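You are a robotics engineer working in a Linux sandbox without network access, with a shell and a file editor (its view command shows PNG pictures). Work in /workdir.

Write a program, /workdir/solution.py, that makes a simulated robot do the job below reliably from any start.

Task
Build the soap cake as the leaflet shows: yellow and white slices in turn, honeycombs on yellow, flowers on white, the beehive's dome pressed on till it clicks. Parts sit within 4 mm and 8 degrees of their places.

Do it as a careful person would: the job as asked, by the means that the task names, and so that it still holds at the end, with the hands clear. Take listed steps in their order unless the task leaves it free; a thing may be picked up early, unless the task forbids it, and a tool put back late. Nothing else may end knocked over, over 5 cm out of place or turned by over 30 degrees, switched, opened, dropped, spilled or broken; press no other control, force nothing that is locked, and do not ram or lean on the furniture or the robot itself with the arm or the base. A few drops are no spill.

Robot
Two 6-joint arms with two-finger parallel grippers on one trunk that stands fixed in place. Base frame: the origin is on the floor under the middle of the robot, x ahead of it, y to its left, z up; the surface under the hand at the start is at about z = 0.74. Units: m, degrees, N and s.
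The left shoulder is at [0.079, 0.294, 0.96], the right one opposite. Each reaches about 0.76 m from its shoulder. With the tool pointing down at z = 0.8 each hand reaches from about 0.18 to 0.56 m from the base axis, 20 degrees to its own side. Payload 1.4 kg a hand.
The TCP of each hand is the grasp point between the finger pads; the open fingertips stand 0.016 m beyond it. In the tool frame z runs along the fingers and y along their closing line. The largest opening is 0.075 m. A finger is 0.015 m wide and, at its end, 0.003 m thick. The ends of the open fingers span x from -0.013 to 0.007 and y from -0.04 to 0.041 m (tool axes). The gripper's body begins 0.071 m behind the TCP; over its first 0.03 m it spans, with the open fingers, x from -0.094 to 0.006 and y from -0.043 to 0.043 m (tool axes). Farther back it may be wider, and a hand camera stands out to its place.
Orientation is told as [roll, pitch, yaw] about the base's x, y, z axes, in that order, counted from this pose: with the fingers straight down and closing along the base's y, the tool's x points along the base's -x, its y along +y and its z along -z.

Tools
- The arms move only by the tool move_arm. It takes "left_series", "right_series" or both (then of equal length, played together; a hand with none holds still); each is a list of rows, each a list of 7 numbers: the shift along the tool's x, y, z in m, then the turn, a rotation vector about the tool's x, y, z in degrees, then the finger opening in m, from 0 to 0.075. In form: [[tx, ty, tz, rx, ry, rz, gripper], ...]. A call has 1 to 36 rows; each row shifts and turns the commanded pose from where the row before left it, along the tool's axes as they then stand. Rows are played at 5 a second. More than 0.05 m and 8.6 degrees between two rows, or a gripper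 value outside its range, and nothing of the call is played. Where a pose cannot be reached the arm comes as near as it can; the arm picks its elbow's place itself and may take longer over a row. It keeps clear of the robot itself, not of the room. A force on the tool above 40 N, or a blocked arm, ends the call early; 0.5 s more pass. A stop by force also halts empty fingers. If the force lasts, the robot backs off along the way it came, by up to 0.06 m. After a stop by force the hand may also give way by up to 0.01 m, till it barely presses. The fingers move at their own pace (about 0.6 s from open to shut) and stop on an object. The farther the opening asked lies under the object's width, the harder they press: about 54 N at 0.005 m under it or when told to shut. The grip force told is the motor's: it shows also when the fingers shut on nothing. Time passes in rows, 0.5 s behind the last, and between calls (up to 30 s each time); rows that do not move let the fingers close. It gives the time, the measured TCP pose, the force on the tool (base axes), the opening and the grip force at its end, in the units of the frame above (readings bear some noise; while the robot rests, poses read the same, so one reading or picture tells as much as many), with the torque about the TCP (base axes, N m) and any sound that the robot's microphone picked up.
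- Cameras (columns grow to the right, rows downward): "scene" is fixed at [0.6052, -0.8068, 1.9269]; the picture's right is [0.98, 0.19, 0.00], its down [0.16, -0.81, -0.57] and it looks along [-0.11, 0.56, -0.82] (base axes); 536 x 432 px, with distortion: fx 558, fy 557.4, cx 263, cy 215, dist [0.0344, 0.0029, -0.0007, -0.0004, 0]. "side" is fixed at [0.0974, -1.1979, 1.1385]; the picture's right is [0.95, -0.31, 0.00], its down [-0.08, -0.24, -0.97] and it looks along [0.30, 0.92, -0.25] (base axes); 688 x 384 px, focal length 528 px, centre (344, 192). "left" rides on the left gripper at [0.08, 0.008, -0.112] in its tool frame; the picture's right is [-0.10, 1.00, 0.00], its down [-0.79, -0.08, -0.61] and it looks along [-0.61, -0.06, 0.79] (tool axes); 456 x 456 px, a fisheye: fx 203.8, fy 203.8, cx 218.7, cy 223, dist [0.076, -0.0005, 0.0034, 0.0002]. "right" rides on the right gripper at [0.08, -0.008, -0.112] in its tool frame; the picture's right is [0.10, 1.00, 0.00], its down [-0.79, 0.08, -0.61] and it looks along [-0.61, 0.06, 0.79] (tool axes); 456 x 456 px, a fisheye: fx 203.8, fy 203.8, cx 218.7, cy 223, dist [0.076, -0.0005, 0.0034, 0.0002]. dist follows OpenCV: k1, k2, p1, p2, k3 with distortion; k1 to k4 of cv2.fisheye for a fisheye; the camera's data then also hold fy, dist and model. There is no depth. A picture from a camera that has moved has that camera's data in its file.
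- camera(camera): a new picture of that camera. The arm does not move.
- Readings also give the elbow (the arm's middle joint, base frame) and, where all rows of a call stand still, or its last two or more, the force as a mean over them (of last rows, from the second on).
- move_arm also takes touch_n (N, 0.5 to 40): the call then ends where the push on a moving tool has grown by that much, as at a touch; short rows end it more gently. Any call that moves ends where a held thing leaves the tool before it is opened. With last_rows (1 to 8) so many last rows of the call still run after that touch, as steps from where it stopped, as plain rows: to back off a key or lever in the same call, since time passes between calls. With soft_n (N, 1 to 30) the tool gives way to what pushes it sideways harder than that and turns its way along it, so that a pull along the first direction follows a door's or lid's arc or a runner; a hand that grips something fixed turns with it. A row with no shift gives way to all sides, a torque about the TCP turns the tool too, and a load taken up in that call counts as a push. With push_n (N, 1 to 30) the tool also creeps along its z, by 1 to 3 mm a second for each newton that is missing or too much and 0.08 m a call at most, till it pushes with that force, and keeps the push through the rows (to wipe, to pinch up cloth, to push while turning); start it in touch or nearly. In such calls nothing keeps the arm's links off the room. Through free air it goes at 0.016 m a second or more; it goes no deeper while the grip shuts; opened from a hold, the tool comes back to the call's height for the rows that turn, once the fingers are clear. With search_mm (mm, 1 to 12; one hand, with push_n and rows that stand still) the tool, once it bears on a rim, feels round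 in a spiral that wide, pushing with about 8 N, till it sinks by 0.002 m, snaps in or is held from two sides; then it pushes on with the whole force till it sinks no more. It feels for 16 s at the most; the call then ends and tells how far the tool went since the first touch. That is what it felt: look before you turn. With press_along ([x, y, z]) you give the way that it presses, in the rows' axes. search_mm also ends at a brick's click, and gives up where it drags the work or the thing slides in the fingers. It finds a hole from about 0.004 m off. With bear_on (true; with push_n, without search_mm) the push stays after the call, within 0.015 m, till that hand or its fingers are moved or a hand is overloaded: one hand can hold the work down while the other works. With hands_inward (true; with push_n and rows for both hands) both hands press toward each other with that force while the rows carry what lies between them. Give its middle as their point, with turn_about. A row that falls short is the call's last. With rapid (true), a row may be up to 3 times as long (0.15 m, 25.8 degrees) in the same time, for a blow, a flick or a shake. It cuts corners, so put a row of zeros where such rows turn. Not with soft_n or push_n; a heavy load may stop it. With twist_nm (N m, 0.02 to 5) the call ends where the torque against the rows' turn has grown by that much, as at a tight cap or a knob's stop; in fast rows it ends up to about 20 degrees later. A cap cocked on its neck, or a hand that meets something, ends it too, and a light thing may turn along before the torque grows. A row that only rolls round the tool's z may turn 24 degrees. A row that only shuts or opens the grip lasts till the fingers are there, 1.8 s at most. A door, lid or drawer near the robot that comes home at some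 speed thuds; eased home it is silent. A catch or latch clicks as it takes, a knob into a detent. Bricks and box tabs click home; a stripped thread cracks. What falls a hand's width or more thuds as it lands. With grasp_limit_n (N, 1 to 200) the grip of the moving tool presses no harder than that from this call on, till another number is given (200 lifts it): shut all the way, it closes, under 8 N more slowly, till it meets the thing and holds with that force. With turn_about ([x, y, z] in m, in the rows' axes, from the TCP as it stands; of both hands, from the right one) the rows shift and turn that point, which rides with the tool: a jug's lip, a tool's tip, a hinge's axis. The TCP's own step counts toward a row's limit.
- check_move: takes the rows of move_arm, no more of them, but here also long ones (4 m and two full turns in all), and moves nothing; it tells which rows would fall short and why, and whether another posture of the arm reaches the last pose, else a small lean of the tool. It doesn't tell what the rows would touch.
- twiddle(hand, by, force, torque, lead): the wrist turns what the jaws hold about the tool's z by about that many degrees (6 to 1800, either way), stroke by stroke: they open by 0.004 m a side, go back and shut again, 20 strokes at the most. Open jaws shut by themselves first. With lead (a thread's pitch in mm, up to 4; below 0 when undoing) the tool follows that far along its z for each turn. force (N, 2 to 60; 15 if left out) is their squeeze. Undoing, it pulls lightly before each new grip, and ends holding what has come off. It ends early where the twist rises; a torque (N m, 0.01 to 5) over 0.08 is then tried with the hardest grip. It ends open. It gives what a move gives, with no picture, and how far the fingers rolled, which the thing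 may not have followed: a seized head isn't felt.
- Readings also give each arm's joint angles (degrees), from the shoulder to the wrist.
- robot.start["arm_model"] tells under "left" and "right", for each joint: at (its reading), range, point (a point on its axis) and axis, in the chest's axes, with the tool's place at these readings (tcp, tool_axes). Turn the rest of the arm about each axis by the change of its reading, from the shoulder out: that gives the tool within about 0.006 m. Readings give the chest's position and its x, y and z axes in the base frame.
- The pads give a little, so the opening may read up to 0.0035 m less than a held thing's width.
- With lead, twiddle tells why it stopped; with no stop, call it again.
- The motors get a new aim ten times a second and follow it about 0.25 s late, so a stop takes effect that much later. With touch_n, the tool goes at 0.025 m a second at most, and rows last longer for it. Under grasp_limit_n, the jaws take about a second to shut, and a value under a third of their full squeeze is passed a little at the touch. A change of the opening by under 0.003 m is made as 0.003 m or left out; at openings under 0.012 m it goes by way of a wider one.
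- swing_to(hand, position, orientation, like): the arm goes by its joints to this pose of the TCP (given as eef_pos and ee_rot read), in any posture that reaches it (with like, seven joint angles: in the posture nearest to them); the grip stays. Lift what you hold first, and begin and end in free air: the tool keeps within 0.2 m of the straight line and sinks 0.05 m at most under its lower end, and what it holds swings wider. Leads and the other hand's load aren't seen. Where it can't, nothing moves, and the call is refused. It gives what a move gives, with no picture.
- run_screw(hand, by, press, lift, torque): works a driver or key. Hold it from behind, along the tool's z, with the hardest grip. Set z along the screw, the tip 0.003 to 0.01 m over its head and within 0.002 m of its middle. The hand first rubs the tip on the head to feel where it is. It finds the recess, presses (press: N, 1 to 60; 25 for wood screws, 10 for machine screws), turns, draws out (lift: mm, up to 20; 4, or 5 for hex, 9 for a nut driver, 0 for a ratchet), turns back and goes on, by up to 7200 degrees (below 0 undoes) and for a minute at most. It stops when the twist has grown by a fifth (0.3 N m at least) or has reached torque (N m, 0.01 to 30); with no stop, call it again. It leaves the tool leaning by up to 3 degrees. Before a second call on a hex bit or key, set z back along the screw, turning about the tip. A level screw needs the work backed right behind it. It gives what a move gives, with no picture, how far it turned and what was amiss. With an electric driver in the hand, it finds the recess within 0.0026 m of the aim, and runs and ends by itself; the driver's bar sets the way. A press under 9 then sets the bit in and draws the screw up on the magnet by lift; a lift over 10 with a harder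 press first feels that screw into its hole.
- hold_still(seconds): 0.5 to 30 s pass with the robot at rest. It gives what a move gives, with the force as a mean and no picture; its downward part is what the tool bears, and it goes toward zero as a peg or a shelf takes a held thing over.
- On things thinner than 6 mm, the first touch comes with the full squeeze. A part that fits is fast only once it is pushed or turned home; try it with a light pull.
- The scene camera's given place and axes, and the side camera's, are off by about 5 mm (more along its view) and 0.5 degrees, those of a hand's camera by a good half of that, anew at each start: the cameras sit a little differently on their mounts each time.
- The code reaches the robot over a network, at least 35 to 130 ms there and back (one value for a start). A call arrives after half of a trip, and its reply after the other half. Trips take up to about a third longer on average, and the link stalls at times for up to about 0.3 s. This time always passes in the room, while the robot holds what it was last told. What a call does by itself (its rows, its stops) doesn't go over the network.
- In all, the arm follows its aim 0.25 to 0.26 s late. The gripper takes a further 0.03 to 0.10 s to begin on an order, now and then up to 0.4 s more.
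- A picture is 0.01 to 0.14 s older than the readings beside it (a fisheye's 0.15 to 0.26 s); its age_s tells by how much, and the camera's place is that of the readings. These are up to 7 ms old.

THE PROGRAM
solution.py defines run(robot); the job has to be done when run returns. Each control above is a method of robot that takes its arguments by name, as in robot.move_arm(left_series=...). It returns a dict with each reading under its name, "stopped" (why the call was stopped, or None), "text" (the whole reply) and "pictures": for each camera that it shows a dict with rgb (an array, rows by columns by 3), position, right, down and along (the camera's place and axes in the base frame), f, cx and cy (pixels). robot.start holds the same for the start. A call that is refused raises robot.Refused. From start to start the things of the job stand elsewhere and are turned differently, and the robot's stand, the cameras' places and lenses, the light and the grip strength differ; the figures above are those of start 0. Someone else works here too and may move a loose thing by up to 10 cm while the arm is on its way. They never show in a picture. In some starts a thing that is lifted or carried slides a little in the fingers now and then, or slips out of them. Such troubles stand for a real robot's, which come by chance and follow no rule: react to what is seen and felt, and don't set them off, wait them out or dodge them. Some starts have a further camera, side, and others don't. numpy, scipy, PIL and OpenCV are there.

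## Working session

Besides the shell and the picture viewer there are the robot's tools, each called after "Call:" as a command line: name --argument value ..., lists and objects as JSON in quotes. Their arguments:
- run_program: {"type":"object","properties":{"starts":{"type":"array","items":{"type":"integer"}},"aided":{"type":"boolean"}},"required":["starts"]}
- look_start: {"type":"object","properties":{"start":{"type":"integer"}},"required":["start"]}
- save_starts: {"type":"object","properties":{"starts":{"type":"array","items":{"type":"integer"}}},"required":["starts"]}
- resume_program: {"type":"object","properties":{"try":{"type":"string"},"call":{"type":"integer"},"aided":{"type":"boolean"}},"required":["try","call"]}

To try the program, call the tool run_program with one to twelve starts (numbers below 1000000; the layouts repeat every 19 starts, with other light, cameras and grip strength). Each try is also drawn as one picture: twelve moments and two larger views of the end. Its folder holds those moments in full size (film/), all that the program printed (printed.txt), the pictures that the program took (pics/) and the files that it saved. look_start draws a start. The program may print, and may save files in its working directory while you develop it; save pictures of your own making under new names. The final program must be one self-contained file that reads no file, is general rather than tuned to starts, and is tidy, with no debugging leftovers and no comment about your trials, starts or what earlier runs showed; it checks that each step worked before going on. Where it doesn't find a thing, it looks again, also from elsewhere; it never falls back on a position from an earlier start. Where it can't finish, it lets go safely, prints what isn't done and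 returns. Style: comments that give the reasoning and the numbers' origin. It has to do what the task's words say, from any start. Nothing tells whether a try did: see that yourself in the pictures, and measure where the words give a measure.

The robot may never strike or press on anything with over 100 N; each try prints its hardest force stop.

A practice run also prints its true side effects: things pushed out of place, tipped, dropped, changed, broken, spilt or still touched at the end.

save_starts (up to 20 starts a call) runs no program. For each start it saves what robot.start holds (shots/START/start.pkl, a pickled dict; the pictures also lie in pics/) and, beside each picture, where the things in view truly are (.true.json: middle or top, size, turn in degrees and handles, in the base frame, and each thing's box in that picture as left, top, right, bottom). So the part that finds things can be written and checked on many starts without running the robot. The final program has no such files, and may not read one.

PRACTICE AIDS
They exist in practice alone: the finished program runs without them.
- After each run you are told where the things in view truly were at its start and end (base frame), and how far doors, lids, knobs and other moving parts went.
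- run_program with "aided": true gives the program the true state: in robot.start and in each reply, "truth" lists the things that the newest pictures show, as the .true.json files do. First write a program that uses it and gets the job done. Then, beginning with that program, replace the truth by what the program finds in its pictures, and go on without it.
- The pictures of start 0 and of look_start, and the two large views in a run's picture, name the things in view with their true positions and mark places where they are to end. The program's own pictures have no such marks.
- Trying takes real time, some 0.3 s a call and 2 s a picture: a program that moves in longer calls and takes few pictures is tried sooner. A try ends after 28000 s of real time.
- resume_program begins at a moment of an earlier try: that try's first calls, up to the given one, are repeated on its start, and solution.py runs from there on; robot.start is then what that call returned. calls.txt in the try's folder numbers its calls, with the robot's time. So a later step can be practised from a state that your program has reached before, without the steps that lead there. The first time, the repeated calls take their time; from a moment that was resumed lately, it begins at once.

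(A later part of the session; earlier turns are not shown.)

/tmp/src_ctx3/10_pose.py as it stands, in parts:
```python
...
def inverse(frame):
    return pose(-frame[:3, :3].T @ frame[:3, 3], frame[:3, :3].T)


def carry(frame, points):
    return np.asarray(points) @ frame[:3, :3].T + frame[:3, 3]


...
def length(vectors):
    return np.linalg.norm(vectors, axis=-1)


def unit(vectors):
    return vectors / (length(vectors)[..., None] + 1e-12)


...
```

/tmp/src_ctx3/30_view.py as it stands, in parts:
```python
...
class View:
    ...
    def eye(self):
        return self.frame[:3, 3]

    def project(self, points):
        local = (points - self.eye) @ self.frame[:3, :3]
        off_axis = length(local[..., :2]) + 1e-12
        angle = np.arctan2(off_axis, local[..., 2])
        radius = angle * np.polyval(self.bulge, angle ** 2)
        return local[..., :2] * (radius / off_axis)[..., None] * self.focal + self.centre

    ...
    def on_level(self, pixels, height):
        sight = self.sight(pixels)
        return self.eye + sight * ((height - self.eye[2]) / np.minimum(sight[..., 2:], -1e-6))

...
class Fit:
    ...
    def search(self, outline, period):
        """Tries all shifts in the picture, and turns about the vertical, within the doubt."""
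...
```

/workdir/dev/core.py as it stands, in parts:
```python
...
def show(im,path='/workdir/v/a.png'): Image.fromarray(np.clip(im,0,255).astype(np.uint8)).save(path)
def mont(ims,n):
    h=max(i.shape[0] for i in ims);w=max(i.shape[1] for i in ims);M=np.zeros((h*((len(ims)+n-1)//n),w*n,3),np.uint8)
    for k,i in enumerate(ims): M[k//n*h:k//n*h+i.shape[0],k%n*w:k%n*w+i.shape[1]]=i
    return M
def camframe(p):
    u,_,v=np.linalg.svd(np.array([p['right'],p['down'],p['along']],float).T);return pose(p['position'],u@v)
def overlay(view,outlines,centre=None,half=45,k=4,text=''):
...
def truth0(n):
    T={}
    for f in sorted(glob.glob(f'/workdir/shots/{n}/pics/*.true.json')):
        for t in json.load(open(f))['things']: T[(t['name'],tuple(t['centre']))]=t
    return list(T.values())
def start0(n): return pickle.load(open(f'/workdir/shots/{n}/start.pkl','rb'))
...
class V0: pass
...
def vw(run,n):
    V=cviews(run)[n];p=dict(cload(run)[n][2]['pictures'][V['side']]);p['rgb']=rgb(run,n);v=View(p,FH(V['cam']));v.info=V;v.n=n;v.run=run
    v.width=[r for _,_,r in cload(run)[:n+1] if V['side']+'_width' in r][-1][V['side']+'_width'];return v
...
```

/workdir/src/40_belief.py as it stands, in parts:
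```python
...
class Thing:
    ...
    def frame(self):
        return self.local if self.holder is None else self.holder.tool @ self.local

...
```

```bash
cd /workdir; cat src/80_job.py; cat dev/rec.py
```

```text
# ---------------------------------------------------------------------------------------------
# The job
# ---------------------------------------------------------------------------------------------

class Builder:
    def __init__(self, robot):
        self.robot, self.scene = robot, Scene(robot)
        self.belief, self.hands, self.active = self.scene.belief, self.scene.hands, None
        self.plate = Seat(PLATE, None, np.eye(4))
        # Heights and radii are the parts' own. Yellow lies on the plate's axes, as in the leaflet.
        # Slices pass their neighbours and then the ribs; the hive the slices and then its peg.
        slices = [Seat((YELLOW, WHITE)[sector % 2], self.plate,
                       flat_pose([*polar(61 * MM, sector * 45 * DEG), 14 * MM], sector * 45 * DEG),
                       [(40, 1.8), (5, 1.1)]) for sector in range(8)]
        hive = Seat(HIVE, self.plate, pose(UP * 14 * MM), [(40, 1.8), (10.3, 1.1)])
        self.seats = slices + [hive] + [
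            Seat(kind, hive, pose(UP * height * MM), [(96.6 - height, 0.9)])
            for kind, height in ((BIG_RING, 60), (SMALL_RING, 74), (DOME, 88))] + [
            Seat(COMB if seat.kind is YELLOW else FLOWER, seat, pose(UP * 40.2 * MM), [(14, 0.9)])
            for seat in slices]

    # Moving and looking

    def travel(self, hand, goal):
        """One hand works at a time; the other waits high up on its own side."""
        if self.active not in (None, hand):
            self.park(self.active)
        self.active = hand
        hand.follow(route(self.scene, hand, goal))

    def park(self, hand):
        hand.follow(route(self.scene, hand, hand.drawn_in(hand.sign * 20 * DEG)))

    def look(self, hand):
        view = hand.photograph()
        self.scene.study(view)
        return view

    def look_at(self, x, y, distance=0.19, hands=None):
        """Looks at a place on the table as steeply as a hand can, from over the tallest part."""
        point, obstacles, choices = np.array([x, y, TABLE]), self.scene.obstacles(), []
        for hand, tilt in itertools.product(hands or self.hands, range(-10, 46, 5)):
            axes = tool_axes(hand.azimuth(point), tilt * DEG)
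            tool = pose(point - axes @ [0.03, 0, distance], axes)
            tool[2, 3] = max(tool[2, 3], TABLE + 0.14)
            if hand.slack(tool) > 5 * DEG and obstacles.gap_to(gripper(75), tool) > 18 * MM:
                choices.append((abs(tilt - 5) + 12 * (hand is not self.active), hand, tool))
        if choices:
            _, hand, tool = min(choices, key=lambda choice: choice[0])
            if hand.load is None:
                hand.opening = OPEN
            self.travel(hand, tool)
            return self.look(hand)

    def find_plate(self):
        """The plate and the leaflet behind it; each hand's camera gets to see the plate."""
        for x, y in itertools.product((0.46, 0.4, 0.52), (0.06, -0.1, 0.22)):
            if not self.scene.of_kind(PLATE):
                self.look_at(x, y)
        for ahead, aside in itertools.product((0.0, 0.05, -0.05), (0, 0.07, -0.07)):
            for hand in sorted(self.hands, key=lambda hand: hand is not self.active):
                for plate in self.scene.of_kind(PLATE):
                    self.look_at(*plate.position[:2] + [ahead, aside + 0.05 * hand.sign],
                                 hands=[hand])
            if self.scene.of_kind(LEAFLET) and self.scene.of_kind(PLATE):
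                self.plate.part = self.scene.of_kind(PLATE)[0]
                return
        raise Setback("the plate or the leaflet is not to be seen")

    def find_parts(self):
        """Looks over the table in rows, more densely each time, till every part is found twice."""
        for xs, ys in (((0.28, 0.47, 0.66), (0.46, 0.25, 0.0, -0.25, -0.46)),
                       ((0.37, 0.56, 0.74), (-0.55, -0.35, -0.13, 0.13, 0.35, 0.55))):
            for row, y in enumerate(ys):
                for x in xs[::-1 if row % 2 else 1]:
                    if self.scene.lacking():
                        self.look_at(x, self.scene.middle + y)
            for thing in self.scene.things:
                if thing.trust == 0 and thing.kind in self.scene.lacking():
                    self.look_at(*thing.position[:2], 0.15)

    def search_near(self, place):
        """Looks for a thing that has fallen or was moved, first round where it last was."""
        for offset in [(0, 0), (0.02, 0.02), *circle(4) * 0.09]:
            if self.scene.lacking():
                self.look_at(*place[:2] + offset, 0.17)
        self.find_parts()

    # Carrying one part

    def fetch(self, thing, hand, hold):
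        depth = thing.kind.shape.height - hold.floor
        hand.opening = spare(hold.width, True)
        planned = thing.frame
        self.travel(hand, raised(planned @ hold.tool, depth + 30 * MM))
        for heights in ((depth + 15 * MM, depth + 4 * MM), (4 * MM, 0)):
            view = self.look(hand)
            if thing.seen is not view:
                thing.trust -= 1
                raise Setback(f"the {thing.kind.name} is not seen where it was")
            if heights[-1]:
                self.scene.ground(view, thing)
            moved = twist_between(planned, thing.frame)
            if length(moved[3:]) > 6 * MM or length(moved[:3]) > 12 * DEG:
                raise Setback(f"the {thing.kind.name} lies otherwise than planned")
            for height in heights:
                hand.approach(raised(thing.frame @ hold.tool, height), 0.7)
        hand.set_fingers(0.0)
        # The fingers push it to their middle and square to their faces.
        thing.pass_to(hand, spread([2, 1.5, 3], [0.6, 2, 0.6]))
        hand.load, hand.hold, thing.seated = thing, copy.copy(hold), False
        if not hand.grips():
            raise Setback(f"the fingers shut to {hand.width / MM:.1f} mm on the {thing.kind.name}")
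        hand.rise(30 * MM)
        self.check_load(hand)

    def check_load(self, hand):
        """Measures anew how the load sits in the fingers, and where all around it stands."""
        thing = hand.load
        thing.loosen(spread(0.5, 0.2))
        view = self.look(hand)
        if not hand.grips():
            raise Setback(f"the {thing.kind.name} has slipped out")
        hand.hold.tool = inverse(thing.local)
        return view

    def deliver(self, hand, seat, spin):
        """Where the load is held up, it is tried again a little aside: first along the camera's
        sight, which is judged worst, then across it."""
        thing, top = hand.load, seat.gates[0, 0]
        for aside in np.array([(0, 0), (0, 0), (1.4, 0), (-1.4, 0), (0, 1.2), (0, -1.2)]) * MM:
            def over(height):
                tool = seat.frame @ spin @ inverse(thing.local)
                return shifted(tool, aside @ [np.cross(tool[:3, 1], UP), tool[:3, 1]] + UP * height)

            self.travel(hand, hand.within_reach(over(top + 28 * MM)))
            view = self.check_load(hand)
            if seat.base and not any(other.part and other.part.seen is view
                                     for other in [self.plate] + self.seats):
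                raise Setback("the plate is not seen where it was")
            hand.approach(over(top + 17 * MM), 0.9)
            if self.lower(hand, over, seat):
                if thing.kind is DOME and seat.base:
                    self.press(hand, over)
                return self.release(hand)
        raise Jam(f"the {thing.kind.name} did not go down")

    def lower(self, hand, over, seat):
        """Takes the load down through the gates; tells whether nothing held it up."""
        ends = [*seat.gates[1:, 0] + 17 * MM, 0.0]
        if seat.kind is DOME and seat.base:
            ends = [seat.gates[0, 0] - 5 * MM]      # its last mm need force
        for (gate, play), end in zip(seat.gates, ends):
            for attempt in range(5):
                if attempt:
                    hand.approach(over(gate + 18 * MM), 0)
                hand.approach(over(gate + 9 * MM), 0.6)
                self.check_load(hand)
                if length(hand.approach(over(gate + 3 * MM), 0.5)[:2]) < play * (1 + attempt / 4):
                    break
            start = max(gate - 5 * MM, end)
            for height in np.linspace(start, end, int(np.ceil((start - end) / (14 * MM))) + 1):
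                miss = hand.approach(over(height), [0.3, 0.3, 0], 8 * MM)
                if miss[2] < -2 * MM:       # friction alone leaves it so high now and then
                    miss = hand.approach(over(height - 3 * MM), 0, 8 * MM) + 3 * MM * UP
                if miss[2] < -3 * MM:
                    return False
        return True

    def press(self, hand, over):
        """The task gives up to about 25 N for such a fit; the robot stops by itself at 40 N."""
        for force in (8, 14, 20, 26, 32):
            hand.push_down(force)
            if "click" in hand.reply["text"]:
                hand.push_down(force)
                break
        hand.push_down(2)

    def release(self, hand):
        self.check_load(hand)
        thing, hand.load = hand.load, None
        thing.pass_to(None, spread(2, 1))
        hand.set_fingers(spare(hand.hold.width, False))
        hand.rise(thing.kind.shape.height - hand.hold.floor + 25 * MM)
        self.look(hand)

    def set_down(self, hand):
        """Puts the load on a free place of the table, where it settles flat."""
        plan = Plan(self.scene, hand.load, free_spots(self.scene, hand.load.kind))
        if plan.cost == np.inf:
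            raise Setback("there is no free place on the table")
        self.deliver(hand, plan.seat, plan.spin)

    # Keeping track of the whole

    def is_filled(self, seat):
        if seat.part not in self.scene.things or seat.misfit(seat.part) > 1:
            seat.part = None
            for thing in self.scene.of_kind(seat.kind):
                if not thing.holder and seat.misfit(thing) < 0.75:
                    seat.take(thing)
        return seat.part is not None

    def advance(self, seats):
        """One carry toward filling one of these seats."""
        kind, held = seats[0].kind, self.active.load
        loose = [held] if held else [thing for thing in self.scene.of_kind(kind)
                                     if all(thing is not seat.part for seat in self.seats)]
        if not loose:
            return self.find_parts()
        plan = min((Plan(self.scene, thing, seats) for thing in loose), key=lambda plan: plan.cost)
        if plan.cost < np.inf and not held:
            self.fetch(plan.thing, plan.hand, plan.hold)
            plan = Plan(self.scene, plan.thing, seats)
        if plan.cost == np.inf:
            raise Jam(f"no hold takes the {kind.name} to its place")
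        self.deliver(plan.hand, plan.seat, plan.spin)

    def recover(self, setback):
        """Clears the hand, and finds again what has gone from its place."""
        print(setback)
        hand, place = self.active, self.active.tool[:3, 3]
        if hand.load and not hand.grips():
            self.scene.things.remove(hand.load)
            hand.load = None
        if hand.load is None:
            hand.set_fingers(max(hand.opening, spare(hand.hold.width, True) if hand.hold else 0))
        hand.rise(30 * MM)
        if hand.load and (isinstance(setback, Jam) or self.scene.lacking()):
            self.set_down(hand)
        if self.plate.part not in self.scene.things:
            if hand.load:
                self.set_down(hand)
            self.find_plate()
        if hand.load is None:
            self.search_near(place)

    def fill(self, kind):
        seats, setback = [seat for seat in self.seats if seat.kind is kind], None
        for _ in range(8 + 4 * len(seats)):
            try:
                if setback:
                    self.recover(setback)
                setback, free = None, [seat for seat in seats if not self.is_filled(seat)]
                if not free:
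                    return True
                self.advance(free)
            except Setback as error:
                setback = error
        return False

    def build(self):
        for hand in self.hands:
            hand.restart()
            hand.follow(hand.swing(hand.tool, hand.drawn_in(hand.sign * 20 * DEG)))
        self.find_plate()
        self.find_parts()
        for kind in PARTS:
            if not self.fill(kind):
                print("not done:", kind.name)
                break
        self.park(self.active)


def run(robot):
    Builder(robot).build()
import pickle as _pk, time as _tm, traceback as _tb
class Recorder:
    def __init__(s,robot): s._r=robot; s.start=robot.start; s.Refused=robot.Refused; s.log=[('start',{},s.slim(robot.start))]
    @staticmethod
    def slim(r):
        r=dict(r);r['pictures']={k:{a:b for a,b in p.items() if a!='rgb'} for k,p in r.get('pictures',{}).items()};return r
    def __getattr__(s,name):
        if name.startswith('_'): raise AttributeError(name)
        def f(**kw):
            r=getattr(s._r,name)(**kw); s.log.append((name,kw,s.slim(r))); return r
        return f
_R=[None];_T=[];_V={}
def _n(): return len(_R[0].log)-1
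def _t(*a): _T.append('%d '%_n()+' '.join(str(x) for x in a))
def _f(v,k=1): return '['+' '.join(('%.'+str(k)+'f')%x for x in np.ravel(v))+']'
def _wrap(cls,name,before=None,after=None):
    old=getattr(cls,name)
    def new(s,*a,**k):
        if before: before(s,*a,**k)
        r=old(s,*a,**k)
        if after: after(s,r,*a,**k)
        return r
    setattr(cls,name,new)
def _hd(h,T): 
    return 'head %.0f tilt %.0f slack %.0f'%(wrapped(np.arctan2(-T[0,1],T[1,1])-h.azimuth(T[:3,3]))/DEG,np.arcsin(np.clip(T[2,0],-1,1))/-DEG,h.slack(T)/DEG)
_F=[]
_wrap(Fit,'__init__',after=lambda s,r,*a,**k:_F.append(s))
_wrap(Scene,'accept',before=lambda s,fit,rates:setattr(fit,'taken',True))
def _studied(s,r,view):
    _V[_n()]=dict(cam=view.frame,side=view.hand.side,tool=view.hand.tool,things=[(t.kind.name,t.frame,t.trust,bool(t.holder),t.seen is view) for t in s.things],
      fits=[(f.outline.pixels.astype(np.float32),f.score,f.share,f.oddness,getattr(f,'taken',False),hasattr(f,'rates'),[k for k in SHAPES if SHAPES[k] is f.shape] or ['fing']) for f in _F if hasattr(f,'outline')]);_F.clear()
    h=view.hand
    if h.load: 
        L=h.load.local@h.hold.tool;_t('   held',h.load.seen is view,'moved',_f(twist_between(inverse(h.hold.tool),h.load.local)/np.r_[[DEG]*3,[MM]*3]))
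_wrap(Scene,'study',after=_studied)
def _played(h,r,c,*a,**k):
    x=[l for l in h.reply['text'].split('\n') if not l.startswith(('left','right','chest','time')) and 'so far' not in l]
    if x: _t('     text',x)
_S=[]
_wrap(Hand,'play',after=_played)
_wrap(Hand,'approach',after=lambda h,m,T,*a,**k:_t('    z %.1f'%((T[2,3]-TABLE)/MM),'miss',_f(m/MM),'lead',_f(h.lead/MM),'F',_f(h.reply[h.side+'_ft_force'],0)))
_wrap(Builder,'lower',after=lambda b,r,h,over,e:_t('   sunk',r,_f(h.miss(over(0))/MM)))
_wrap(Scene,'ground',before=lambda s,v,t:_S2.append(t.frame),after=lambda s,r,v,t:_t('   ground z %.1f lean %.1f -> z %.1f'%((_S2[-1][2,3]-TABLE)/MM,lean_of(_S2[-1])/DEG,(t.position[2]-TABLE)/MM),'swell %.1f%%'%(100*s.swells[t.kind].share)))
_S2=[]
_wrap(Scene,'regain',after=lambda s,r,v,t,sc:_t('   regain from %.2f'%sc,t.seen is v))
_wrap(Hand,'set_fingers',after=lambda h,r,o:_t('   fingers %.1f -> %.1f, %.0f N'%(o/MM,h.width/MM,h.reply[h.side+'_finger_force'])))
_wrap(Builder,'fetch',before=lambda b,t,h,hold:_t('FETCH',t.kind.name,_f(t.position/MM,0),'lean %.0f'%(lean_of(t.frame)/DEG),h.side,'w %.0f floor %.0f'%(hold.width/MM,hold.floor/MM),_hd(h,t.frame@hold.tool)))
def _off(seat,t):
    o=inverse(seat.frame)@t.frame;return _f(o[:3,3]/MM)+' yaw %.1f lean %.1f'%(wrapped(yaw_of(o),seat.kind.period or 1e-9)/DEG,lean_of(o)/DEG)
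def _deliver(b,h,seat,spin): b._x=h.load;_t(' DELIVER','seat %d'%b.seats.index(seat) if seat.base else 'spot',_f(seat.frame[:3,3]/MM,0),_hd(h,seat.frame@spin@inverse(h.load.local)))
_wrap(Builder,'deliver',before=_deliver,after=lambda b,r,h,seat,spin:_t(' PLACED',_off(seat,b._x),'trust',b._x.trust))
_wrap(Builder,'press',before=lambda b,h,over:_S.append(over))
_wrap(Hand,'push_down',after=lambda h,r,f:_t('    press',f,'miss',_f(h.miss(_S[-1](0))/MM),_f(h.reply[h.side+'_ft_force'],0),'w %.1f'%(h.width/MM)))
_wrap(Builder,'find_parts',after=lambda b,r:_t('FOUND',' '.join(''.join(str(t.trust) for t in b.scene.of_kind(k)) or '-' for k in [PLATE]+PARTS)))
_wrap(Builder,'recover',before=lambda b,*a:(_t('SETBACK',a[0]),_K.append(1),len(_K)>_MAXK and 1/0))
_K=[];_MAXK=globals().get('_MAXK',10)
_B=[];_wrap(Builder,'__init__',after=lambda b,r,robot:_B.append(b))
def run(robot):
    r=_R[0]=Recorder(robot);t=_tm.time();c=_tm.process_time()
    try: job(r)
    except Exception: print(_tb.format_exc()[-900:]);_t('CRASH',_tb.format_exc())
    for s in _B[0].seats:
        if s.part: _t('END',s.kind.name,_off(s,s.part))
    _pk.dump(r.log,open('log.pkl','wb'));_pk.dump(_V,open('views.pkl','wb'));open('trace.txt','w').write('\n'.join(_T)+'\n')
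    print('real %.0f cpu %.0f calls %d seated %d'%(_tm.time()-t,_tm.process_time()-c,len(r.log),sum(s.part is not None for s in _B[0].seats)))
```

```bash
cd /workdir; cat dev/core.py dev/sh.py dev/t2.py dev/t3.py dev/f13.py; ls runs
```

```text
import glob,pickle,json,sys,time
for f in sorted(glob.glob('/workdir/src/*.py')): exec(compile(open(f).read(),f,'exec'))
from PIL import Image
np.set_printoptions(precision=2,suppress=True,linewidth=170)
def show(im,path='/workdir/v/a.png'): Image.fromarray(np.clip(im,0,255).astype(np.uint8)).save(path)
def mont(ims,n):
    h=max(i.shape[0] for i in ims);w=max(i.shape[1] for i in ims);M=np.zeros((h*((len(ims)+n-1)//n),w*n,3),np.uint8)
    for k,i in enumerate(ims): M[k//n*h:k//n*h+i.shape[0],k%n*w:k%n*w+i.shape[1]]=i
    return M
def camframe(p):
    u,_,v=np.linalg.svd(np.array([p['right'],p['down'],p['along']],float).T);return pose(p['position'],u@v)
def overlay(view,outlines,centre=None,half=45,k=4,text=''):
    if centre is None: x0,y0,w,h=0,0,456,300
    else: x0,y0,w,h=int(centre[0])-half,int(centre[1])-half,2*half,2*half
    im=cv2.warpAffine(view.rgb,np.array([[k,0,-k*x0],[0,k,-k*y0]],float),(int(w*k),int(h*k)),flags=cv2.INTER_CUBIC)
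    for j,o in enumerate(outlines):
        for u in (o.pixels if hasattr(o,'pixels') else o): 
            q=tuple(np.round((u-[x0,y0])*k).astype(int));col=[(255,0,0),(0,255,255),(0,0,255),(0,255,0),(255,0,255)][j%5]
            cv2.rectangle(im,q,(q[0]+(k>2),q[1]+(k>2)),col,-1)
    cv2.putText(im,text,(2,12),0,.42,(255,255,255));return im
def truth0(n):
    T={}
    for f in sorted(glob.glob(f'/workdir/shots/{n}/pics/*.true.json')):
        for t in json.load(open(f))['things']: T[(t['name'],tuple(t['centre']))]=t
    return list(T.values())
def start0(n): return pickle.load(open(f'/workdir/shots/{n}/start.pkl','rb'))
def load(run): return pickle.load(open(glob.glob(f'/workdir/runs/{run}*/log.pkl')[0],'rb'))
def pics(log): return [(kw['camera'],r['pictures'][kw['camera']]) for n,kw,r in log if n=='camera']
class Fixed:
    def __init__(s,c): s.camera=c;s.grey=np.zeros(2,np.float32)
class Dummy:
    def __init__(s,start): s.start=start
NAMES={'cake plate':'plate','soap honeycomb':'comb','soap flower':'flower','goat milk soap slice':'white','turmeric soap slice':'yellow'}
def tframe(t):
    k=NAMES[t['name']];y=t['yaw']*DEG;c=np.array(t['centre']);h=t['size'][2]/2
    return flat_pose(c-UP*h+(np.r_[polar(-(G['sx0']+G['sx1'])/2*MM,y),0] if k in('white','yellow') else 0),y)
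def replay(log,scene):
    H={h.side:h for h in scene.hands}
    for n,kw,r in log[1:]:
        if n=='camera':
            h=H[kw['camera']];p=r['pictures'][h.side];h.take_reading(h.told_camera(p)@inverse(h.told_mount));yield View(p,h)
        elif 'left_eef_pos' in r:
            for h in H.values(): h.take_reply(r)
SURVEYS=sorted(d.split('/')[-1] for d in glob.glob('/workdir/runs/0[01][09]_*'))
KN={'cake plate':PLATE,'soap honeycomb':COMB,'soap flower':FLOWER,'goat milk soap slice':WHITE,'turmeric soap slice':YELLOW}
KINDS=[PLATE]+PARTS
def rdir(run): return sorted(glob.glob(f'/workdir/runs/{run}*'))[0]
def views(run): return pickle.load(open(rdir(run)+'/views.pkl','rb'))
@functools.lru_cache(None)
def picfiles(run):
    F=sorted((f for f in glob.glob(rdir(run)+'/pics/*.png') if '/000_' not in f),key=lambda f:int(f.split('/')[-1].split('_')[0]))
    return dict(zip([int(l.split()[0]) for l in open(rdir(run)+'/calls.txt') if 'camera' in l],F))
def rgb(run,n): return np.array(Image.open(picfiles(run)[n]).convert('RGB'))
def told(r,side): return pose(r[side+'_eef_pos'],Rotation.from_euler('xyz',r[side+'_ee_rot'],degrees=True).as_matrix()@DOWN)
def moves(log):
    "n, side, command angles, read angles, kw, reply"
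    S=log[0][2];cmd={};chest=pose(S["chest position"],squared(S["chest axes"]))
    B={s:inverse(chest@pose([*S['arm_model'][s]['point'][0][:2],0])) for s in('left','right')}
    for n,(name,kw,r) in enumerate(log):
        if name=='swing_to': s=kw['hand'];cmd[s]=pose(kw['position'],Rotation.from_euler('xyz',kw['orientation'],degrees=True).as_matrix()@DOWN)
        elif name=='move_arm':
            s='left' if 'left_series' in kw else 'right'
            for row in kw[s+'_series']: cmd[s]=cmd[s]@pose(row[:3],turn(np.array(row[3:6])*DEG))
        else: continue
        yield n,s,backward(B[s]@cmd[s])/DEG,backward(B[s]@told(r,s))/DEG,kw,r
class V0: pass
def shot(run,n,half=None,k=3,marks=True,V=None,centre=(222,205)):
    V=V or views(run);v=V0();v.rgb=rgb(run,n);F=[f for f in V[n]['fits'] if f[5] or f[1]>.5] if n in V and marks else []
    im=overlay(v,[np.vstack([f[0] for f in F if f[4]==t]+[np.zeros((0,2))]) for t in(False,True)],None if half is None else centre,half,k,'%s %d'%(run,n))
    o=np.zeros(2) if half is None else np.array(centre)-half;seen={}
    for f in F:
        p=(f[0].mean(0)-o)*k;c=tuple((p/25).astype(int));seen[c]=seen.get(c,0)+1
        cv2.putText(im,f[6][0][:2]+'%d/%d'%(f[1]*100,f[3])+('' if f[5] else 'n'),(int(p[0])+10,int(p[1])+11*seen[c]),0,.4,(0,0,255) if f[4] else (200,0,0))
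    return im
KBY={k.name:k for k in KINDS+[LEAFLET]}
class FH:
    def __init__(s,c): s.camera=c;s.grey=np.zeros(2,np.float32)
@functools.lru_cache(None)
def cload(run): return load(run)
@functools.lru_cache(None)
def cviews(run): return views(run)
def vw(run,n):
    V=cviews(run)[n];p=dict(cload(run)[n][2]['pictures'][V['side']]);p['rgb']=rgb(run,n);v=View(p,FH(V['cam']));v.info=V;v.n=n;v.run=run
    v.width=[r for _,_,r in cload(run)[:n+1] if V['side']+'_width' in r][-1][V['side']+'_width'];return v
def screens_of(v,but=None):
    return Blocks.joined([KBY[t[0]].shape.blocks.placed(t[1]) for t in v.info['things'] if t is not but]+[gripper(round(v.width/MM),False).blocks.placed(v.info['tool'])])
def believed(run,n,half=80,k=3,centre=(222,205),kinds=None):
    v=vw(run,n);O=[]
    for t in v.info['things']:
        if t[0]=='leaflet' or kinds and t[0] not in kinds or length(t[1][:3,3]-v.eye)>.35: continue
        try: O.append(Outline(v,KBY[t[0]].shape,t[1],screens_of(v,t)).pixels)
        except Exception: pass
    return overlay(v,[np.vstack(O)[::1]],centre,half,k,'%s %d'%(run,n))
def restore(run,n):
    "Builder with the things as believed after picture n"
    b=Builder(Dummy(cload(run)[0][2]));V=cviews(run)[n]
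    for t in V['things']:
        th=Thing(b.belief,KBY[t[0]],t[1].copy(),spread(1,1));th.trust=t[2];b.scene.things.append(th)
    b.plate.part=b.scene.of_kind(PLATE)[0]
    for s in b.seats:
        if s.base.part:
            c=[t for t in b.scene.of_kind(s.kind) if s.misfit(t)<1];s.part=c[0] if c else None
    return b
class Stop(BaseException): pass
class Replay:
    class Refused(Exception): pass
    def __init__(s,run,upto=None): s.run=run;s.log=cload(run);s.start=s.log[0][2];s.n=0;s.upto=upto or len(s.log)-1
    def __getattr__(s,name):
        def f(**kw):
            if s.n>=s.upto or s.log[s.n+1][0]!=name: raise Stop(s.n,name)
            s.n+=1;r=dict(s.log[s.n][2])
            if name=='camera': r['pictures']={k:{**p,'rgb':rgb(s.run,s.n)} for k,p in r['pictures'].items()}
            return r
        return f
def rerun(run,upto=None):
    b=Builder(Replay(run,upto))
    try: b.build()
    except Stop as e: print('stopped at',e.args)
    return b
from core import *
# sh.py half k cols run:n,n,.. (n- : no marks)
half=int(sys.argv[1]) or None;k=float(sys.argv[2]);ims=[]
for a in sys.argv[4:]:
    run,ns=a.split(':');V=views(run)
    for n in ns.split(','): ims.append(shot(run,int(n.rstrip('-')),half,k,not n.endswith('-'),V))
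show(mont(ims,int(sys.argv[3])))
from core import *
b=rerun('014_start12',529);seat=b.seats[12];th=[t for t in b.scene.of_kind(COMB) if t.position[2]<.76][0]
p=Plan(b.scene,th,[seat]);print(p.cost,[s.frame[:2,3] for s in free_spots(b.scene,COMB)])
def table(place):
  for o,(h,hold) in enumerate(p.options):
    T=p.frames[place]@hold.tool;sl=h.slack(T)/DEG
    if sl>1: print(h.side[0],'h %4.0f t %3.0f sl %3.0f gap %.1f'%(wrapped(np.arctan2(-T[0,1],T[1,1]))/DEG,np.arcsin(T[2,0])/-DEG,sl,p.obstacles.gap_to(gripper(40),T)/MM),end=' | ')
table(0);print('\n');table(1)
from core import *
def boxlines(x0,x1,y0,y1,z0,z1):
    L=[]
    for z in (z0,z1):
        L.append(np.linspace([x1,y0,z],[x1,y1,z],200))
        for y in (y0,y1): L.append(np.linspace([x0,y,z],[x1,y,z],60))
    return np.vstack(L)
if __name__=='__main__':
  ims=[]
  for run,ns in (('014_start12',(336,360,504,396)),):
    for n in ns:
        v=vw(run,n);P=boxlines(-.2,.16,-.6,.6,.74,.895);px=v.project(P);ok=(P-v.eye)@v.frame[:3,2]>-.05
        ims.append(overlay(v,[px[ok]],(228,228),228,1.3,'%d %s'%(n,v.eye.round(2))))
  show(mont(ims,2))
from parfit import *
import collections
KEY={'hive base':'hive','big ring':'big','small ring':'small','dome':'dome','honeycomb':'comb','flower':'flower','yellow slice':'slice','white slice':'slice','plate':'plate'}
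@functools.lru_cache(64)
def _ms(t): return make_shapes(dict(t))
def build(G,key): return _ms(tuple(G.items()))[key]
def groups(runs,kinds,dmax=.26,most=14,zdoubt=.5):
    out=[]
    for run in runs:
        V=cviews(run);C=[]
        for n,v in V.items():
            for t in v['things']:
                d=length(t[1][:3,3]-v['cam'][:3,3])
                if t[0] in kinds and t[4] and not t[3] and d<dmax and t[2]>2: C.append((d,n,t))
        C.sort(key=lambda c:c[0]);cnt=0;used=[]
        for d,n,t in C:
            if cnt>=most: break
            T=t[1];z=T[2,3]-TABLE
            if lean_of(T)>3*DEG: continue
            # level: mat if green round it
            v=vw(run,n);ring=np.c_[T[:2,3]+circle(16)*(length(KBY[t[0]].shape.points[:,:2]).max()+.004),np.full(16,.743)];px=v.project(ring);tn=v.look_up(v.tints,px)
            ok=v.shows(px)&(tn[:,0]<.06)&(v.look_up(v.colour,px)[:,1]>.15);g=(tn[ok,0]<-.12)
            if z>.0105:
                if t[0] in('hive base','yellow slice','white slice') and z<.022: lv=.014
                else: continue
            elif ok.sum()<5: continue
            elif g.mean()>.95: lv=.006
            elif g.mean()<.05: lv=0
            else: continue
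            s=(T[:3,3]-v.eye);P=flat_pose(T[:3,3]+s*((TABLE+lv-T[2,3])/s[2]),yaw_of(T))
            o=Outline(v,KBY[t[0]].shape,T,screens_of(v,t))
            if o.size<.7*o.whole or o.pixels[:,1].min()<25: continue
            cnt+=1;out.append(dict(frame=P,prior=P,doubt=spread([.3,.3,3],[3,3,zdoubt]),obs=[(v,KEY[t[0]],screens_of(v,t))],dz=z-lv))
    print(len(out),'views; believed dz',np.array([g['dz'] for g in out])/MM if len(out)<0 else (np.mean([g['dz'] for g in out])/MM).round(2));return out
RUNS=['012_start2','013_start2','013_start3','013_start12']
SIG={'hive':dict(v0=1,v1=1,vh=1,vs=2,spr=.3,vk=.3),'big':dict(b0=1,b1=1,bh=1,hole=.5),'small':dict(s0=1,s1=1,s_h=1,hole=.5),'dome':dict(d0=1,d1=1,d2=1,d3=1,d4=1,d5=1,d6=1,dh=1),
 'comb':dict(hr=1,ch=1,dot=.5,dotr=.5,doth=1,hole=.5),'flower':dict(f0=1,f1=1,f2=1,f3=1,ft=.1,fz=1,fk=.3,fh=1,hole=.5),'slice':dict(sx0=1,sx1=1,sw0=1,sw1=1,sh=1,pegr=.3,pegh=1,pegt=.5)}
if __name__=='__main__':
  for key in sys.argv[1:]:
    print(key,{k:G[k] for k in SIG[key]});gs=groups(RUNS,[k for k in KEY if KEY[k]==key],most=8)
    parfit(build,dict(G),SIG[key],gs,iters=5)
002_start0
003_start0
004_start0
005_start5
006_start3
007_start8
008_start8
009_start1
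009_start8
010_start0
010_start10
010_start12
010_start14
010_start16
010_start17
010_start2
010_start3
010_start4
010_start6
011_start2
012_start2
013_start12
013_start2
013_start3
014_start0
014_start12
014_start7
```

```bash
cd /workdir/dev; cat > t4.py <<'E'
from core import *
a=np.array(Image.open('/workdir/start0/pics/000_scene.png').convert('RGB'));b=np.array(Image.open('/workdir/start0/pics/000_side.png').convert('RGB'))
v=vw('014_start12',504)
print(v.on_level(np.array([[465,10],[450,120],[435,215],[400,330]])/1.3,.74))
v=vw('014_start12',396)
print(v.on_level(np.array([[104,20],[125,150],[165,270],[190,330]])/1.3,.74))
show(mont([cv2.resize(a[100:432,0:330],None,fx=2,fy=2),cv2.resize(b[50:384,100:430],None,fx=2,fy=2)],2))
E
python t4.py
```

```text
[[ 0.12 -0.46  0.74]
 [ 0.12 -0.4   0.74]
 [ 0.12 -0.33  0.74]
 [ 0.12 -0.15  0.74]]
[[ 0.13  0.18  0.74]
 [ 0.13  0.08  0.74]
 [ 0.13 -0.02  0.74]
 [ 0.14 -0.08  0.74]]
```

View /workdir/v/a.png

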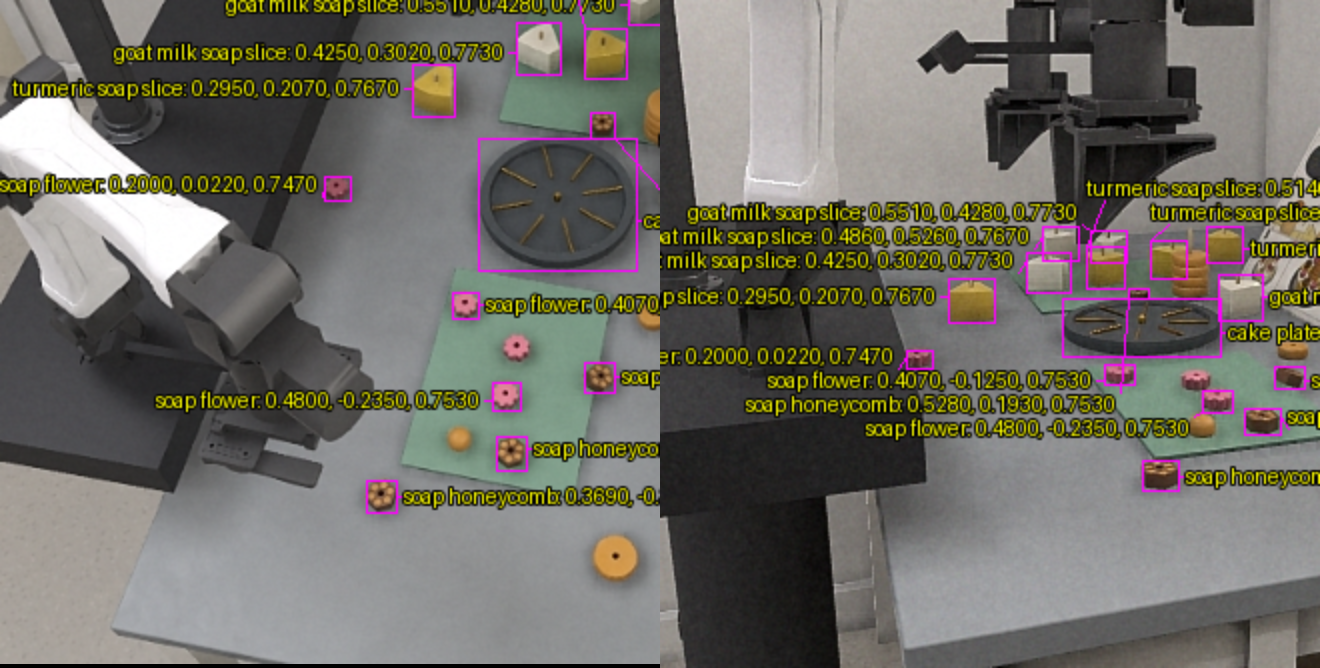

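```bash
cd /workdir/dev; cat > t5.py <<'E'
from core import *
S=start0(0)['pictures']
def ray(p,u):
    K=np.array([[p['f'],0,p['cx']],[0,p.get('fy',p['f']),p['cy']],[0,0,1.]]);x=cv2.undistortPoints(np.array([[u]],float),K,np.array(p.get('dist',[0,0,0,0,0]),float))[0,0]
    return np.array(p['position']),unit(camframe(p)[:3,:3]@np.r_[x,1])
def tri(*rs):
    A=sum(np.eye(3)-np.outer(d,d) for o,d in rs);b=sum((np.eye(3)-np.outer(d,d))@o for o,d in rs);x=np.linalg.solve(A,b);return x.round(3),[length(np.cross(x-o,d)).round(4) for o,d in rs]
np.set_printoptions(precision=3)
print(tri(ray(S['scene'],(87.5,313.5)),ray(S['side'],(230,264))))
print(tri(ray(S['scene'],(87.5,346)),ray(S['side'],(233,291.5))))
for n in range(19):
    T=truth0(n);xs=sorted((t['centre'][0],t['centre'][1],t['name'][-9:]) for t in T)[:2];print(n,xs,start0(n)['chest position'])
E
python t5.py
```

```text
(array([ 0.159, -0.39 ,  0.825]), [np.float64(0.0152), np.float64(0.0152)])
(array([ 0.164, -0.445,  0.797]), [np.float64(0.0056), np.float64(0.0056)])
0 [(0.2, 0.022, 'ap flower'), (0.295, 0.207, 'oap slice')] [0.0, -0.0, 0.9601]
1 [(0.215, 0.196, 'honeycomb'), (0.234, 0.073, 'honeycomb')] [0.0, 0.0002, 0.96]
2 [(0.282, -0.025, 'ap flower'), (0.307, 0.162, 'oap slice')] [0.0, -0.0001, 0.96]
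3 [(0.307, 0.209, 'oap slice'), (0.332, -0.076, 'honeycomb')] [-0.0, 0.0, 0.9603]
4 [(0.288, 0.135, 'oap slice'), (0.322, -0.287, 'ap flower')] [-0.0, 0.0001, 0.9599]
5 [(0.231, -0.081, 'honeycomb'), (0.25, -0.265, 'honeycomb')] [-0.0, 0.0, 0.96]
6 [(0.277, -0.433, 'ap flower'), (0.37, 0.209, 'oap slice')] [0.0003, 0.0001, 0.9601]
7 [(0.263, -0.26, 'ap flower'), (0.281, -0.064, 'honeycomb')] [0.0001, 0.0002, 0.96]
8 [(0.245, -0.25, 'ap flower'), (0.267, -0.476, 'ap flower')] [0.0001, 0.0001, 0.96]
9 [(0.272, -0.318, 'honeycomb'), (0.298, 0.154, 'oap slice')] [0.0, 0.0, 0.9601]
10 [(0.266, -0.154, 'honeycomb'), (0.361, 0.131, 'oap slice')] [0.0002, -0.0001, 0.9601]
11 [(0.257, 0.091, 'honeycomb'), (0.283, -0.029, 'honeycomb')] [-0.0, -0.0001, 0.9599]
12 [(0.223, -0.241, 'honeycomb'), (0.242, -0.34, 'honeycomb')] [-0.0001, 0.0, 0.96]
13 [(0.325, 0.189, 'oap slice'), (0.421, -0.455, 'honeycomb')] [0.0001, -0.0, 0.9602]
14 [(0.207, -0.335, 'honeycomb'), (0.286, 0.177, 'oap slice')] [-0.0001, 0.0001, 0.9601]
15 [(0.302, 0.131, 'oap slice'), (0.328, -0.226, 'ap flower')] [0.0, 0.0001, 0.96]
16 [(0.28, 0.141, 'oap slice'), (0.332, 0.228, 'oap slice')] [-0.0001, -0.0, 0.96]
17 [(0.262, -0.149, 'honeycomb'), (0.299, 0.135, 'oap slice')] [-0.0001, -0.0002, 0.96]
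18 [(0.292, 0.189, 'oap slice'), (0.3, 0.293, 'oap slice')] [0.0, -0.0001, 0.9602]
```

```bash
cd /workdir/dev; cat > t6.py <<'E'
from core import *
def proj(p,P):
    K=np.array([[p['f'],0,p['cx']],[0,p.get('fy',p['f']),p['cy']],[0,0,1.]]);L=carry(inverse(camframe(p)),P)
    return cv2.projectPoints(L,np.zeros(3),np.zeros(3),K,np.array(p.get('dist',[0,0,0,0,0]),float))[0][:,0]
def edges(x0,x1,y0,y1,z0,z1):
    C=np.array(list(itertools.product((x0,x1),(y0,y1),(z0,z1))));return np.vstack([np.linspace(a,b,50) for a,b in itertools.combinations(C,2) if (a!=b).sum()==1])
B=list(map(float,sys.argv[1:]));S=start0(0)['pictures'];ims=[]
for k,c in (('scene',(110,260)),('side',(190,240))):
    v=V0();v.rgb=(255*(S[k]['rgb']/255)**.55).astype(np.uint8);ims.append(overlay(v,[proj(S[k],edges(*B))],c,110,2.6))
for n in (504,396):
    v=vw('014_start12',n);P=edges(*B);P=np.vstack([np.linspace(P[i],P[i+1],4) for i in range(len(P)-1) if length(P[i]-P[i+1])<.03]);ok=(P-v.eye)@v.frame[:3,2]>-.05
    px=v.project(P)[ok];v.rgb=(255*(v.rgb/255)**.55).astype(np.uint8);ims.append(overlay(v,[px],(228,228),228,1.25))
show(mont(ims,2))
E
python t6.py -0.16 0.16 -0.45 0.45 0.80 0.86
```

```text
(no output)
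```

View /workdir/v/a.png

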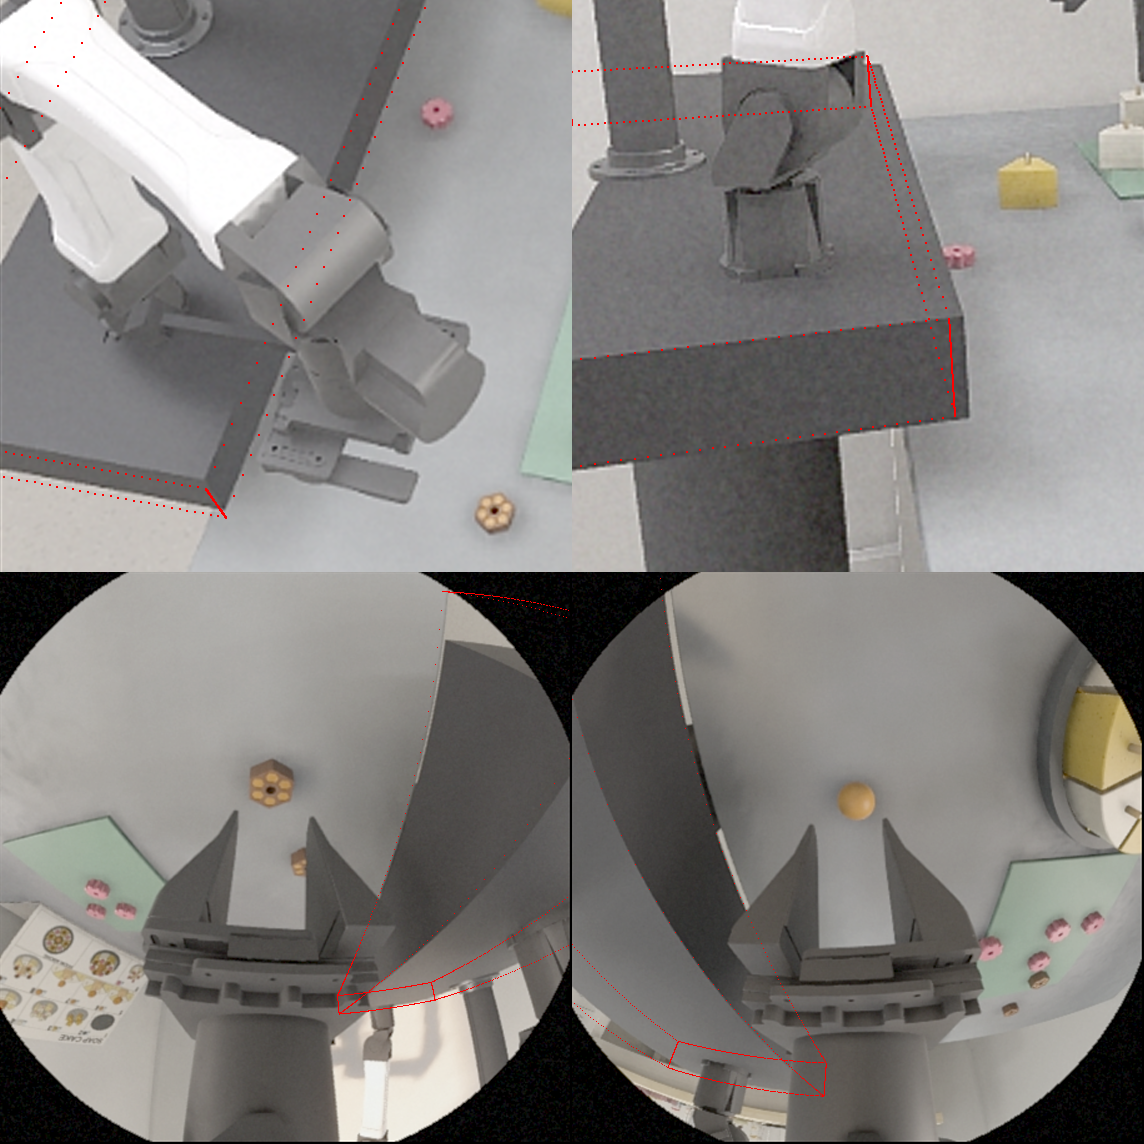

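```bash
cd /workdir; grep -v "text\|fingers\|ground" runs/014_start12/trace.txt | sed -n '/FETCH dome/,/PLACED/p' | cut -c1-130 | head -60; cat > dev/t7.py <<'E'
import re,glob,numpy as np
A=[]
for f in glob.glob('/workdir/runs/014*/trace.txt'):
    L=open(f).read().split('\n');on=False;seq=[]
    for l in L:
        if 'DELIVER' in l: seq=[];on=True
        m=re.search(r'z (\S+) miss \[(.*?)\] lead \[(.*?)\] F \[(.*?)\]',l)
        if m and on: seq.append((float(m[1]),float(m[2].split()[2]),float(m[3].split()[2]),float(m[4].split()[2])))
        if 'sunk' in l:
            print(f.split('/')[-2][4:],l.split()[0],l.split()[2][0],' '.join('%.0f:%.1f/%.0f'%(z-seq[-1][0],a,F) for z,a,b,F in seq[-4:]),'lead',seq[-1][2]);seq=[]
        if 'PLACED' in l: on=False
E
python dev/t7.py
```

```text
371 FETCH dome [638 -80 739] lean 0 right w 27 floor 3 head -3 tilt 32 slack 5
375     z 50.4 miss [1.8 -1.5 -3.5] lead [1.3 -1.1 -2.5] F [-0 0 1]
376     z 39.4 miss [0.0 -0.1 -1.1] lead [1.3 -1.2 -3.2] F [-3 -0 0]
378     z 22.8 miss [-1.6 0.2 -0.1] lead [0.2 -1.0 -3.3] F [-2 -1 1]
379     z 18.8 miss [1.5 1.1 1.7] lead [1.2 -0.2 -2.1] F [4 3 5]
382    held True moved [-0.1 6.2 0.6 -2.9 0.2 0.0]
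382  DELIVER spot [240 0 740] head 32 tilt 38 slack 33
384    held True moved [-0.0 -0.2 0.2 -0.2 0.0 0.7]
385     z 34.5 miss [-0.6 2.1 -1.5] lead [-0.5 1.9 -1.4] F [0 -1 1]
386     z 26.5 miss [0.8 0.1 1.0] lead [-0.0 2.0 -0.8] F [-0 -1 2]
387    held True moved [1.6 5.9 -1.6 0.2 -0.3 0.8]
388     z 20.1 miss [1.2 0.5 1.2] lead [0.6 2.3 -0.2] F [-0 -1 2]
389     z 17.1 miss [1.2 0.7 -0.1] lead [1.0 2.5 -0.2] F [-2 -4 10]
389    sunk True [1.2 0.7 -0.1]
390    held True moved [-0.4 -1.0 1.3 -0.0 0.2 0.2]
393  PLACED [0.1 -0.8 -1.2] yaw 0.0 lean 1.1 trust 4
393 FETCH dome [240 -1 739] lean 1 left w 27 floor 3 head -31 tilt -7 slack 41
397     z 50.3 miss [2.0 0.2 -1.9] lead [1.4 0.1 -1.3] F [-1 1 2]
398     z 39.3 miss [1.4 0.4 -0.3] lead [2.4 0.4 -1.5] F [-1 0 2]
400     z 22.7 miss [1.4 -0.8 0.6] lead [3.3 -0.2 -1.1] F [-1 2 2]
401     z 18.7 miss [0.0 -1.5 0.6] lead [3.3 -1.2 -0.7] F [-1 3 2]
404    held True moved [-0.2 -0.1 -0.5 -1.9 0.0 -0.1]
404  DELIVER seat 11 [485 51 842] head 105 tilt -8 slack 21
406    held True moved [-0.3 -0.2 -0.1 -0.0 -0.0 0.1]
407     z 146.9 miss [2.9 -2.3 0.5] lead [2.6 -2.1 0.4] F [2 -1 0]
408     z 138.9 miss [-0.2 -0.7 -1.9] lead [2.5 -2.5 -0.7] F [-2 0 1]
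409    held True moved [0.1 -0.0 -0.2 0.1 -0.1 -0.0]
410     z 132.8 miss [0.5 -0.6 -0.2] lead [2.7 -2.8 -0.8] F [-5 3 -1]
411     z 124.8 miss [-0.3 -0.3 -0.9] lead [2.6 -2.9 -0.8] F [0 1 3]
411    sunk True [-0.3 -0.3 -4.5]
412     press 8 miss [1.3 -2.4 1.6] [0 -0 6] w 25.7
413     press 14 miss [1.9 -2.7 4.5] [3 -1 16] w 25.7
414     press 20 miss [3.9 -3.6 8.1] [2 -0 23] w 25.7
415     press 26 miss [5.6 -4.4 13.5] [-1 0 26] w 25.7
416     press 32 miss [6.4 -4.6 16.9] [0 1 36] w 25.7
417     press 2 miss [2.8 0.1 5.8] [-1 3 16] w 25.7
418    held True moved [-0.1 0.5 -0.3 -0.3 -0.0 -0.3]
421  PLACED [0.7 0.6 -1.4] yaw -0.0 lean 3.9 trust 4
start0 64 T 22:-0.9/0 14:-0.3/-1 8:-1.3/0 0:0.1/2 lead -2.1
start0 112 T 23:8.3/-4 14:2.3/-1 8:-1.2/-0 0:-0.9/-0 lead -1.6
start0 155 T 23:5.8/-3 14:-4.3/0 8:0.3/-0 0:0.1/8 lead -2.5
start0 208 T 17:2.9/1 9:3.0/1 3:0.5/0 0:-0.3/0 lead 4.7
start0 243 T 17:3.6/-1 11:-1.5/-1 3:-2.3/1 0:-2.3/6 lead 0.2
start0 269 T 22:-0.1/0 14:-0.0/0 8:0.5/0 0:-0.6/4 lead -2.1
start0 300 T 22:-1.2/-0 14:-6.0/-0 8:-0.2/-1 0:-1.1/1 lead -0.8
start0 326 T 22:-0.0/1 14:-0.6/0 8:-0.5/0 0:-0.7/3 lead -2.8
start0 347 T 17:-0.8/-1 9:0.9/1 3:1.0/-1 0:-0.8/2 lead 0.3
start0 394 T 23:2.9/-2 14:3.4/-1 8:-0.7/-2 0:-1.4/-0 lead -2.8
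start0 421 T 19:-1.5/-0 13:-1.6/0 5:-0.2/-0 0:-0.4/-1 lead -7.6
start0 448 F 14:-2.3/-1 10:-3.1/0 3:-4.7/0 0:-6.8/0 lead 4.2
start0 459 T 24:-0.4/0 14:-2.0/-0 3:-3.7/0 0:-5.0/0 lead 4.5
start0 483 T 21:-1.0/1 12:0.8/0 3:-3.4/0 0:-4.0/0 lead 1.9
start0 504 T 22:5.3/0 14:-1.4/1 8:-0.1/-0 0:-0.4/-1 lead 3.9
start0 518 T 17:-2.1/1 9:-0.8/2 3:-0.8/12 0:-1.5/14 lead -2.7
start0 540 T 22:-7.4/0 14:-2.0/0 8:0.7/1 0:-1.1/6 lead -6.3
start0 579 T 23:5.7/-2 14:-0.3/1 8:-1.0/1 0:-1.4/2 lead -5.0
start12 64 T 22:-0.4/0 14:-0.2/0 8:-0.2/1 0:-0.7/1 lead -2.4
start12 90 T 22:-0.8/-0 14:-0.7/0 8:-0.9/0 0:-0.7/3 lead -2.9
start12 116 T 22:0.9/0 14:0.1/1 8:0.0/0 0:-0.9/-0 lead -2.7
start12 137 T 17:-0.2/1 9:2.7/2 3:0.4/0 0:-1.1/1 lead 1.7
start12 172 T 17:3.5/-1 11:0.6/-0 3:-3.9/0 0:-2.4/5 lead 1.5
start12 202 T 23:8.1/-3 14:0.5/-0 8:0.3/-1 0:-0.6/1 lead -1.7
start12 233 T 17:4.1/-2 11:-2.3/1 3:-2.5/-0 0:-3.1/3 lead -0.3
start12 259 T 22:0.1/1 14:0.1/1 8:-0.3/0 0:-0.6/2 lead -1.8
start12 289 T 22:3.2/-2 14:-1.0/-1 8:-2.2/-0 0:-1.6/1 lead 0.5
start12 320 T 19:1.3/-1 13:-1.4/-0 5:-0.3/-0 0:-0.4/-0 lead -1.3
start12 344 T 32:0.1/0 21:-0.2/1 10:-1.1/2 0:-1.0/1 lead -1.5
start12 367 T 26:-0.0/1 18:0.0/1 9:-0.7/2 0:-0.5/2 lead -2.5
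start12 389 T 17:-1.5/1 9:1.0/2 3:1.2/2 0:-0.1/10 lead -0.2
start12 411 T 22:0.5/0 14:-1.9/1 8:-0.2/-1 0:-0.9/3 lead -0.8
start12 445 T 20:1.6/-0 12:-1.2/1 3:-3.1/2 0:-3.3/6 lead -0.5
start12 466 T 17:-2.8/2 9:0.4/2 3:0.7/1 0:-0.4/4 lead -1.9
start12 497 T 23:1.4/1 17:-1.3/1 9:0.1/1 0:-1.2/7 lead 0.4
start12 524 T 23:-1.5/0 17:0.4/1 9:-0.6/1 0:-0.9/2 lead -2.1
```

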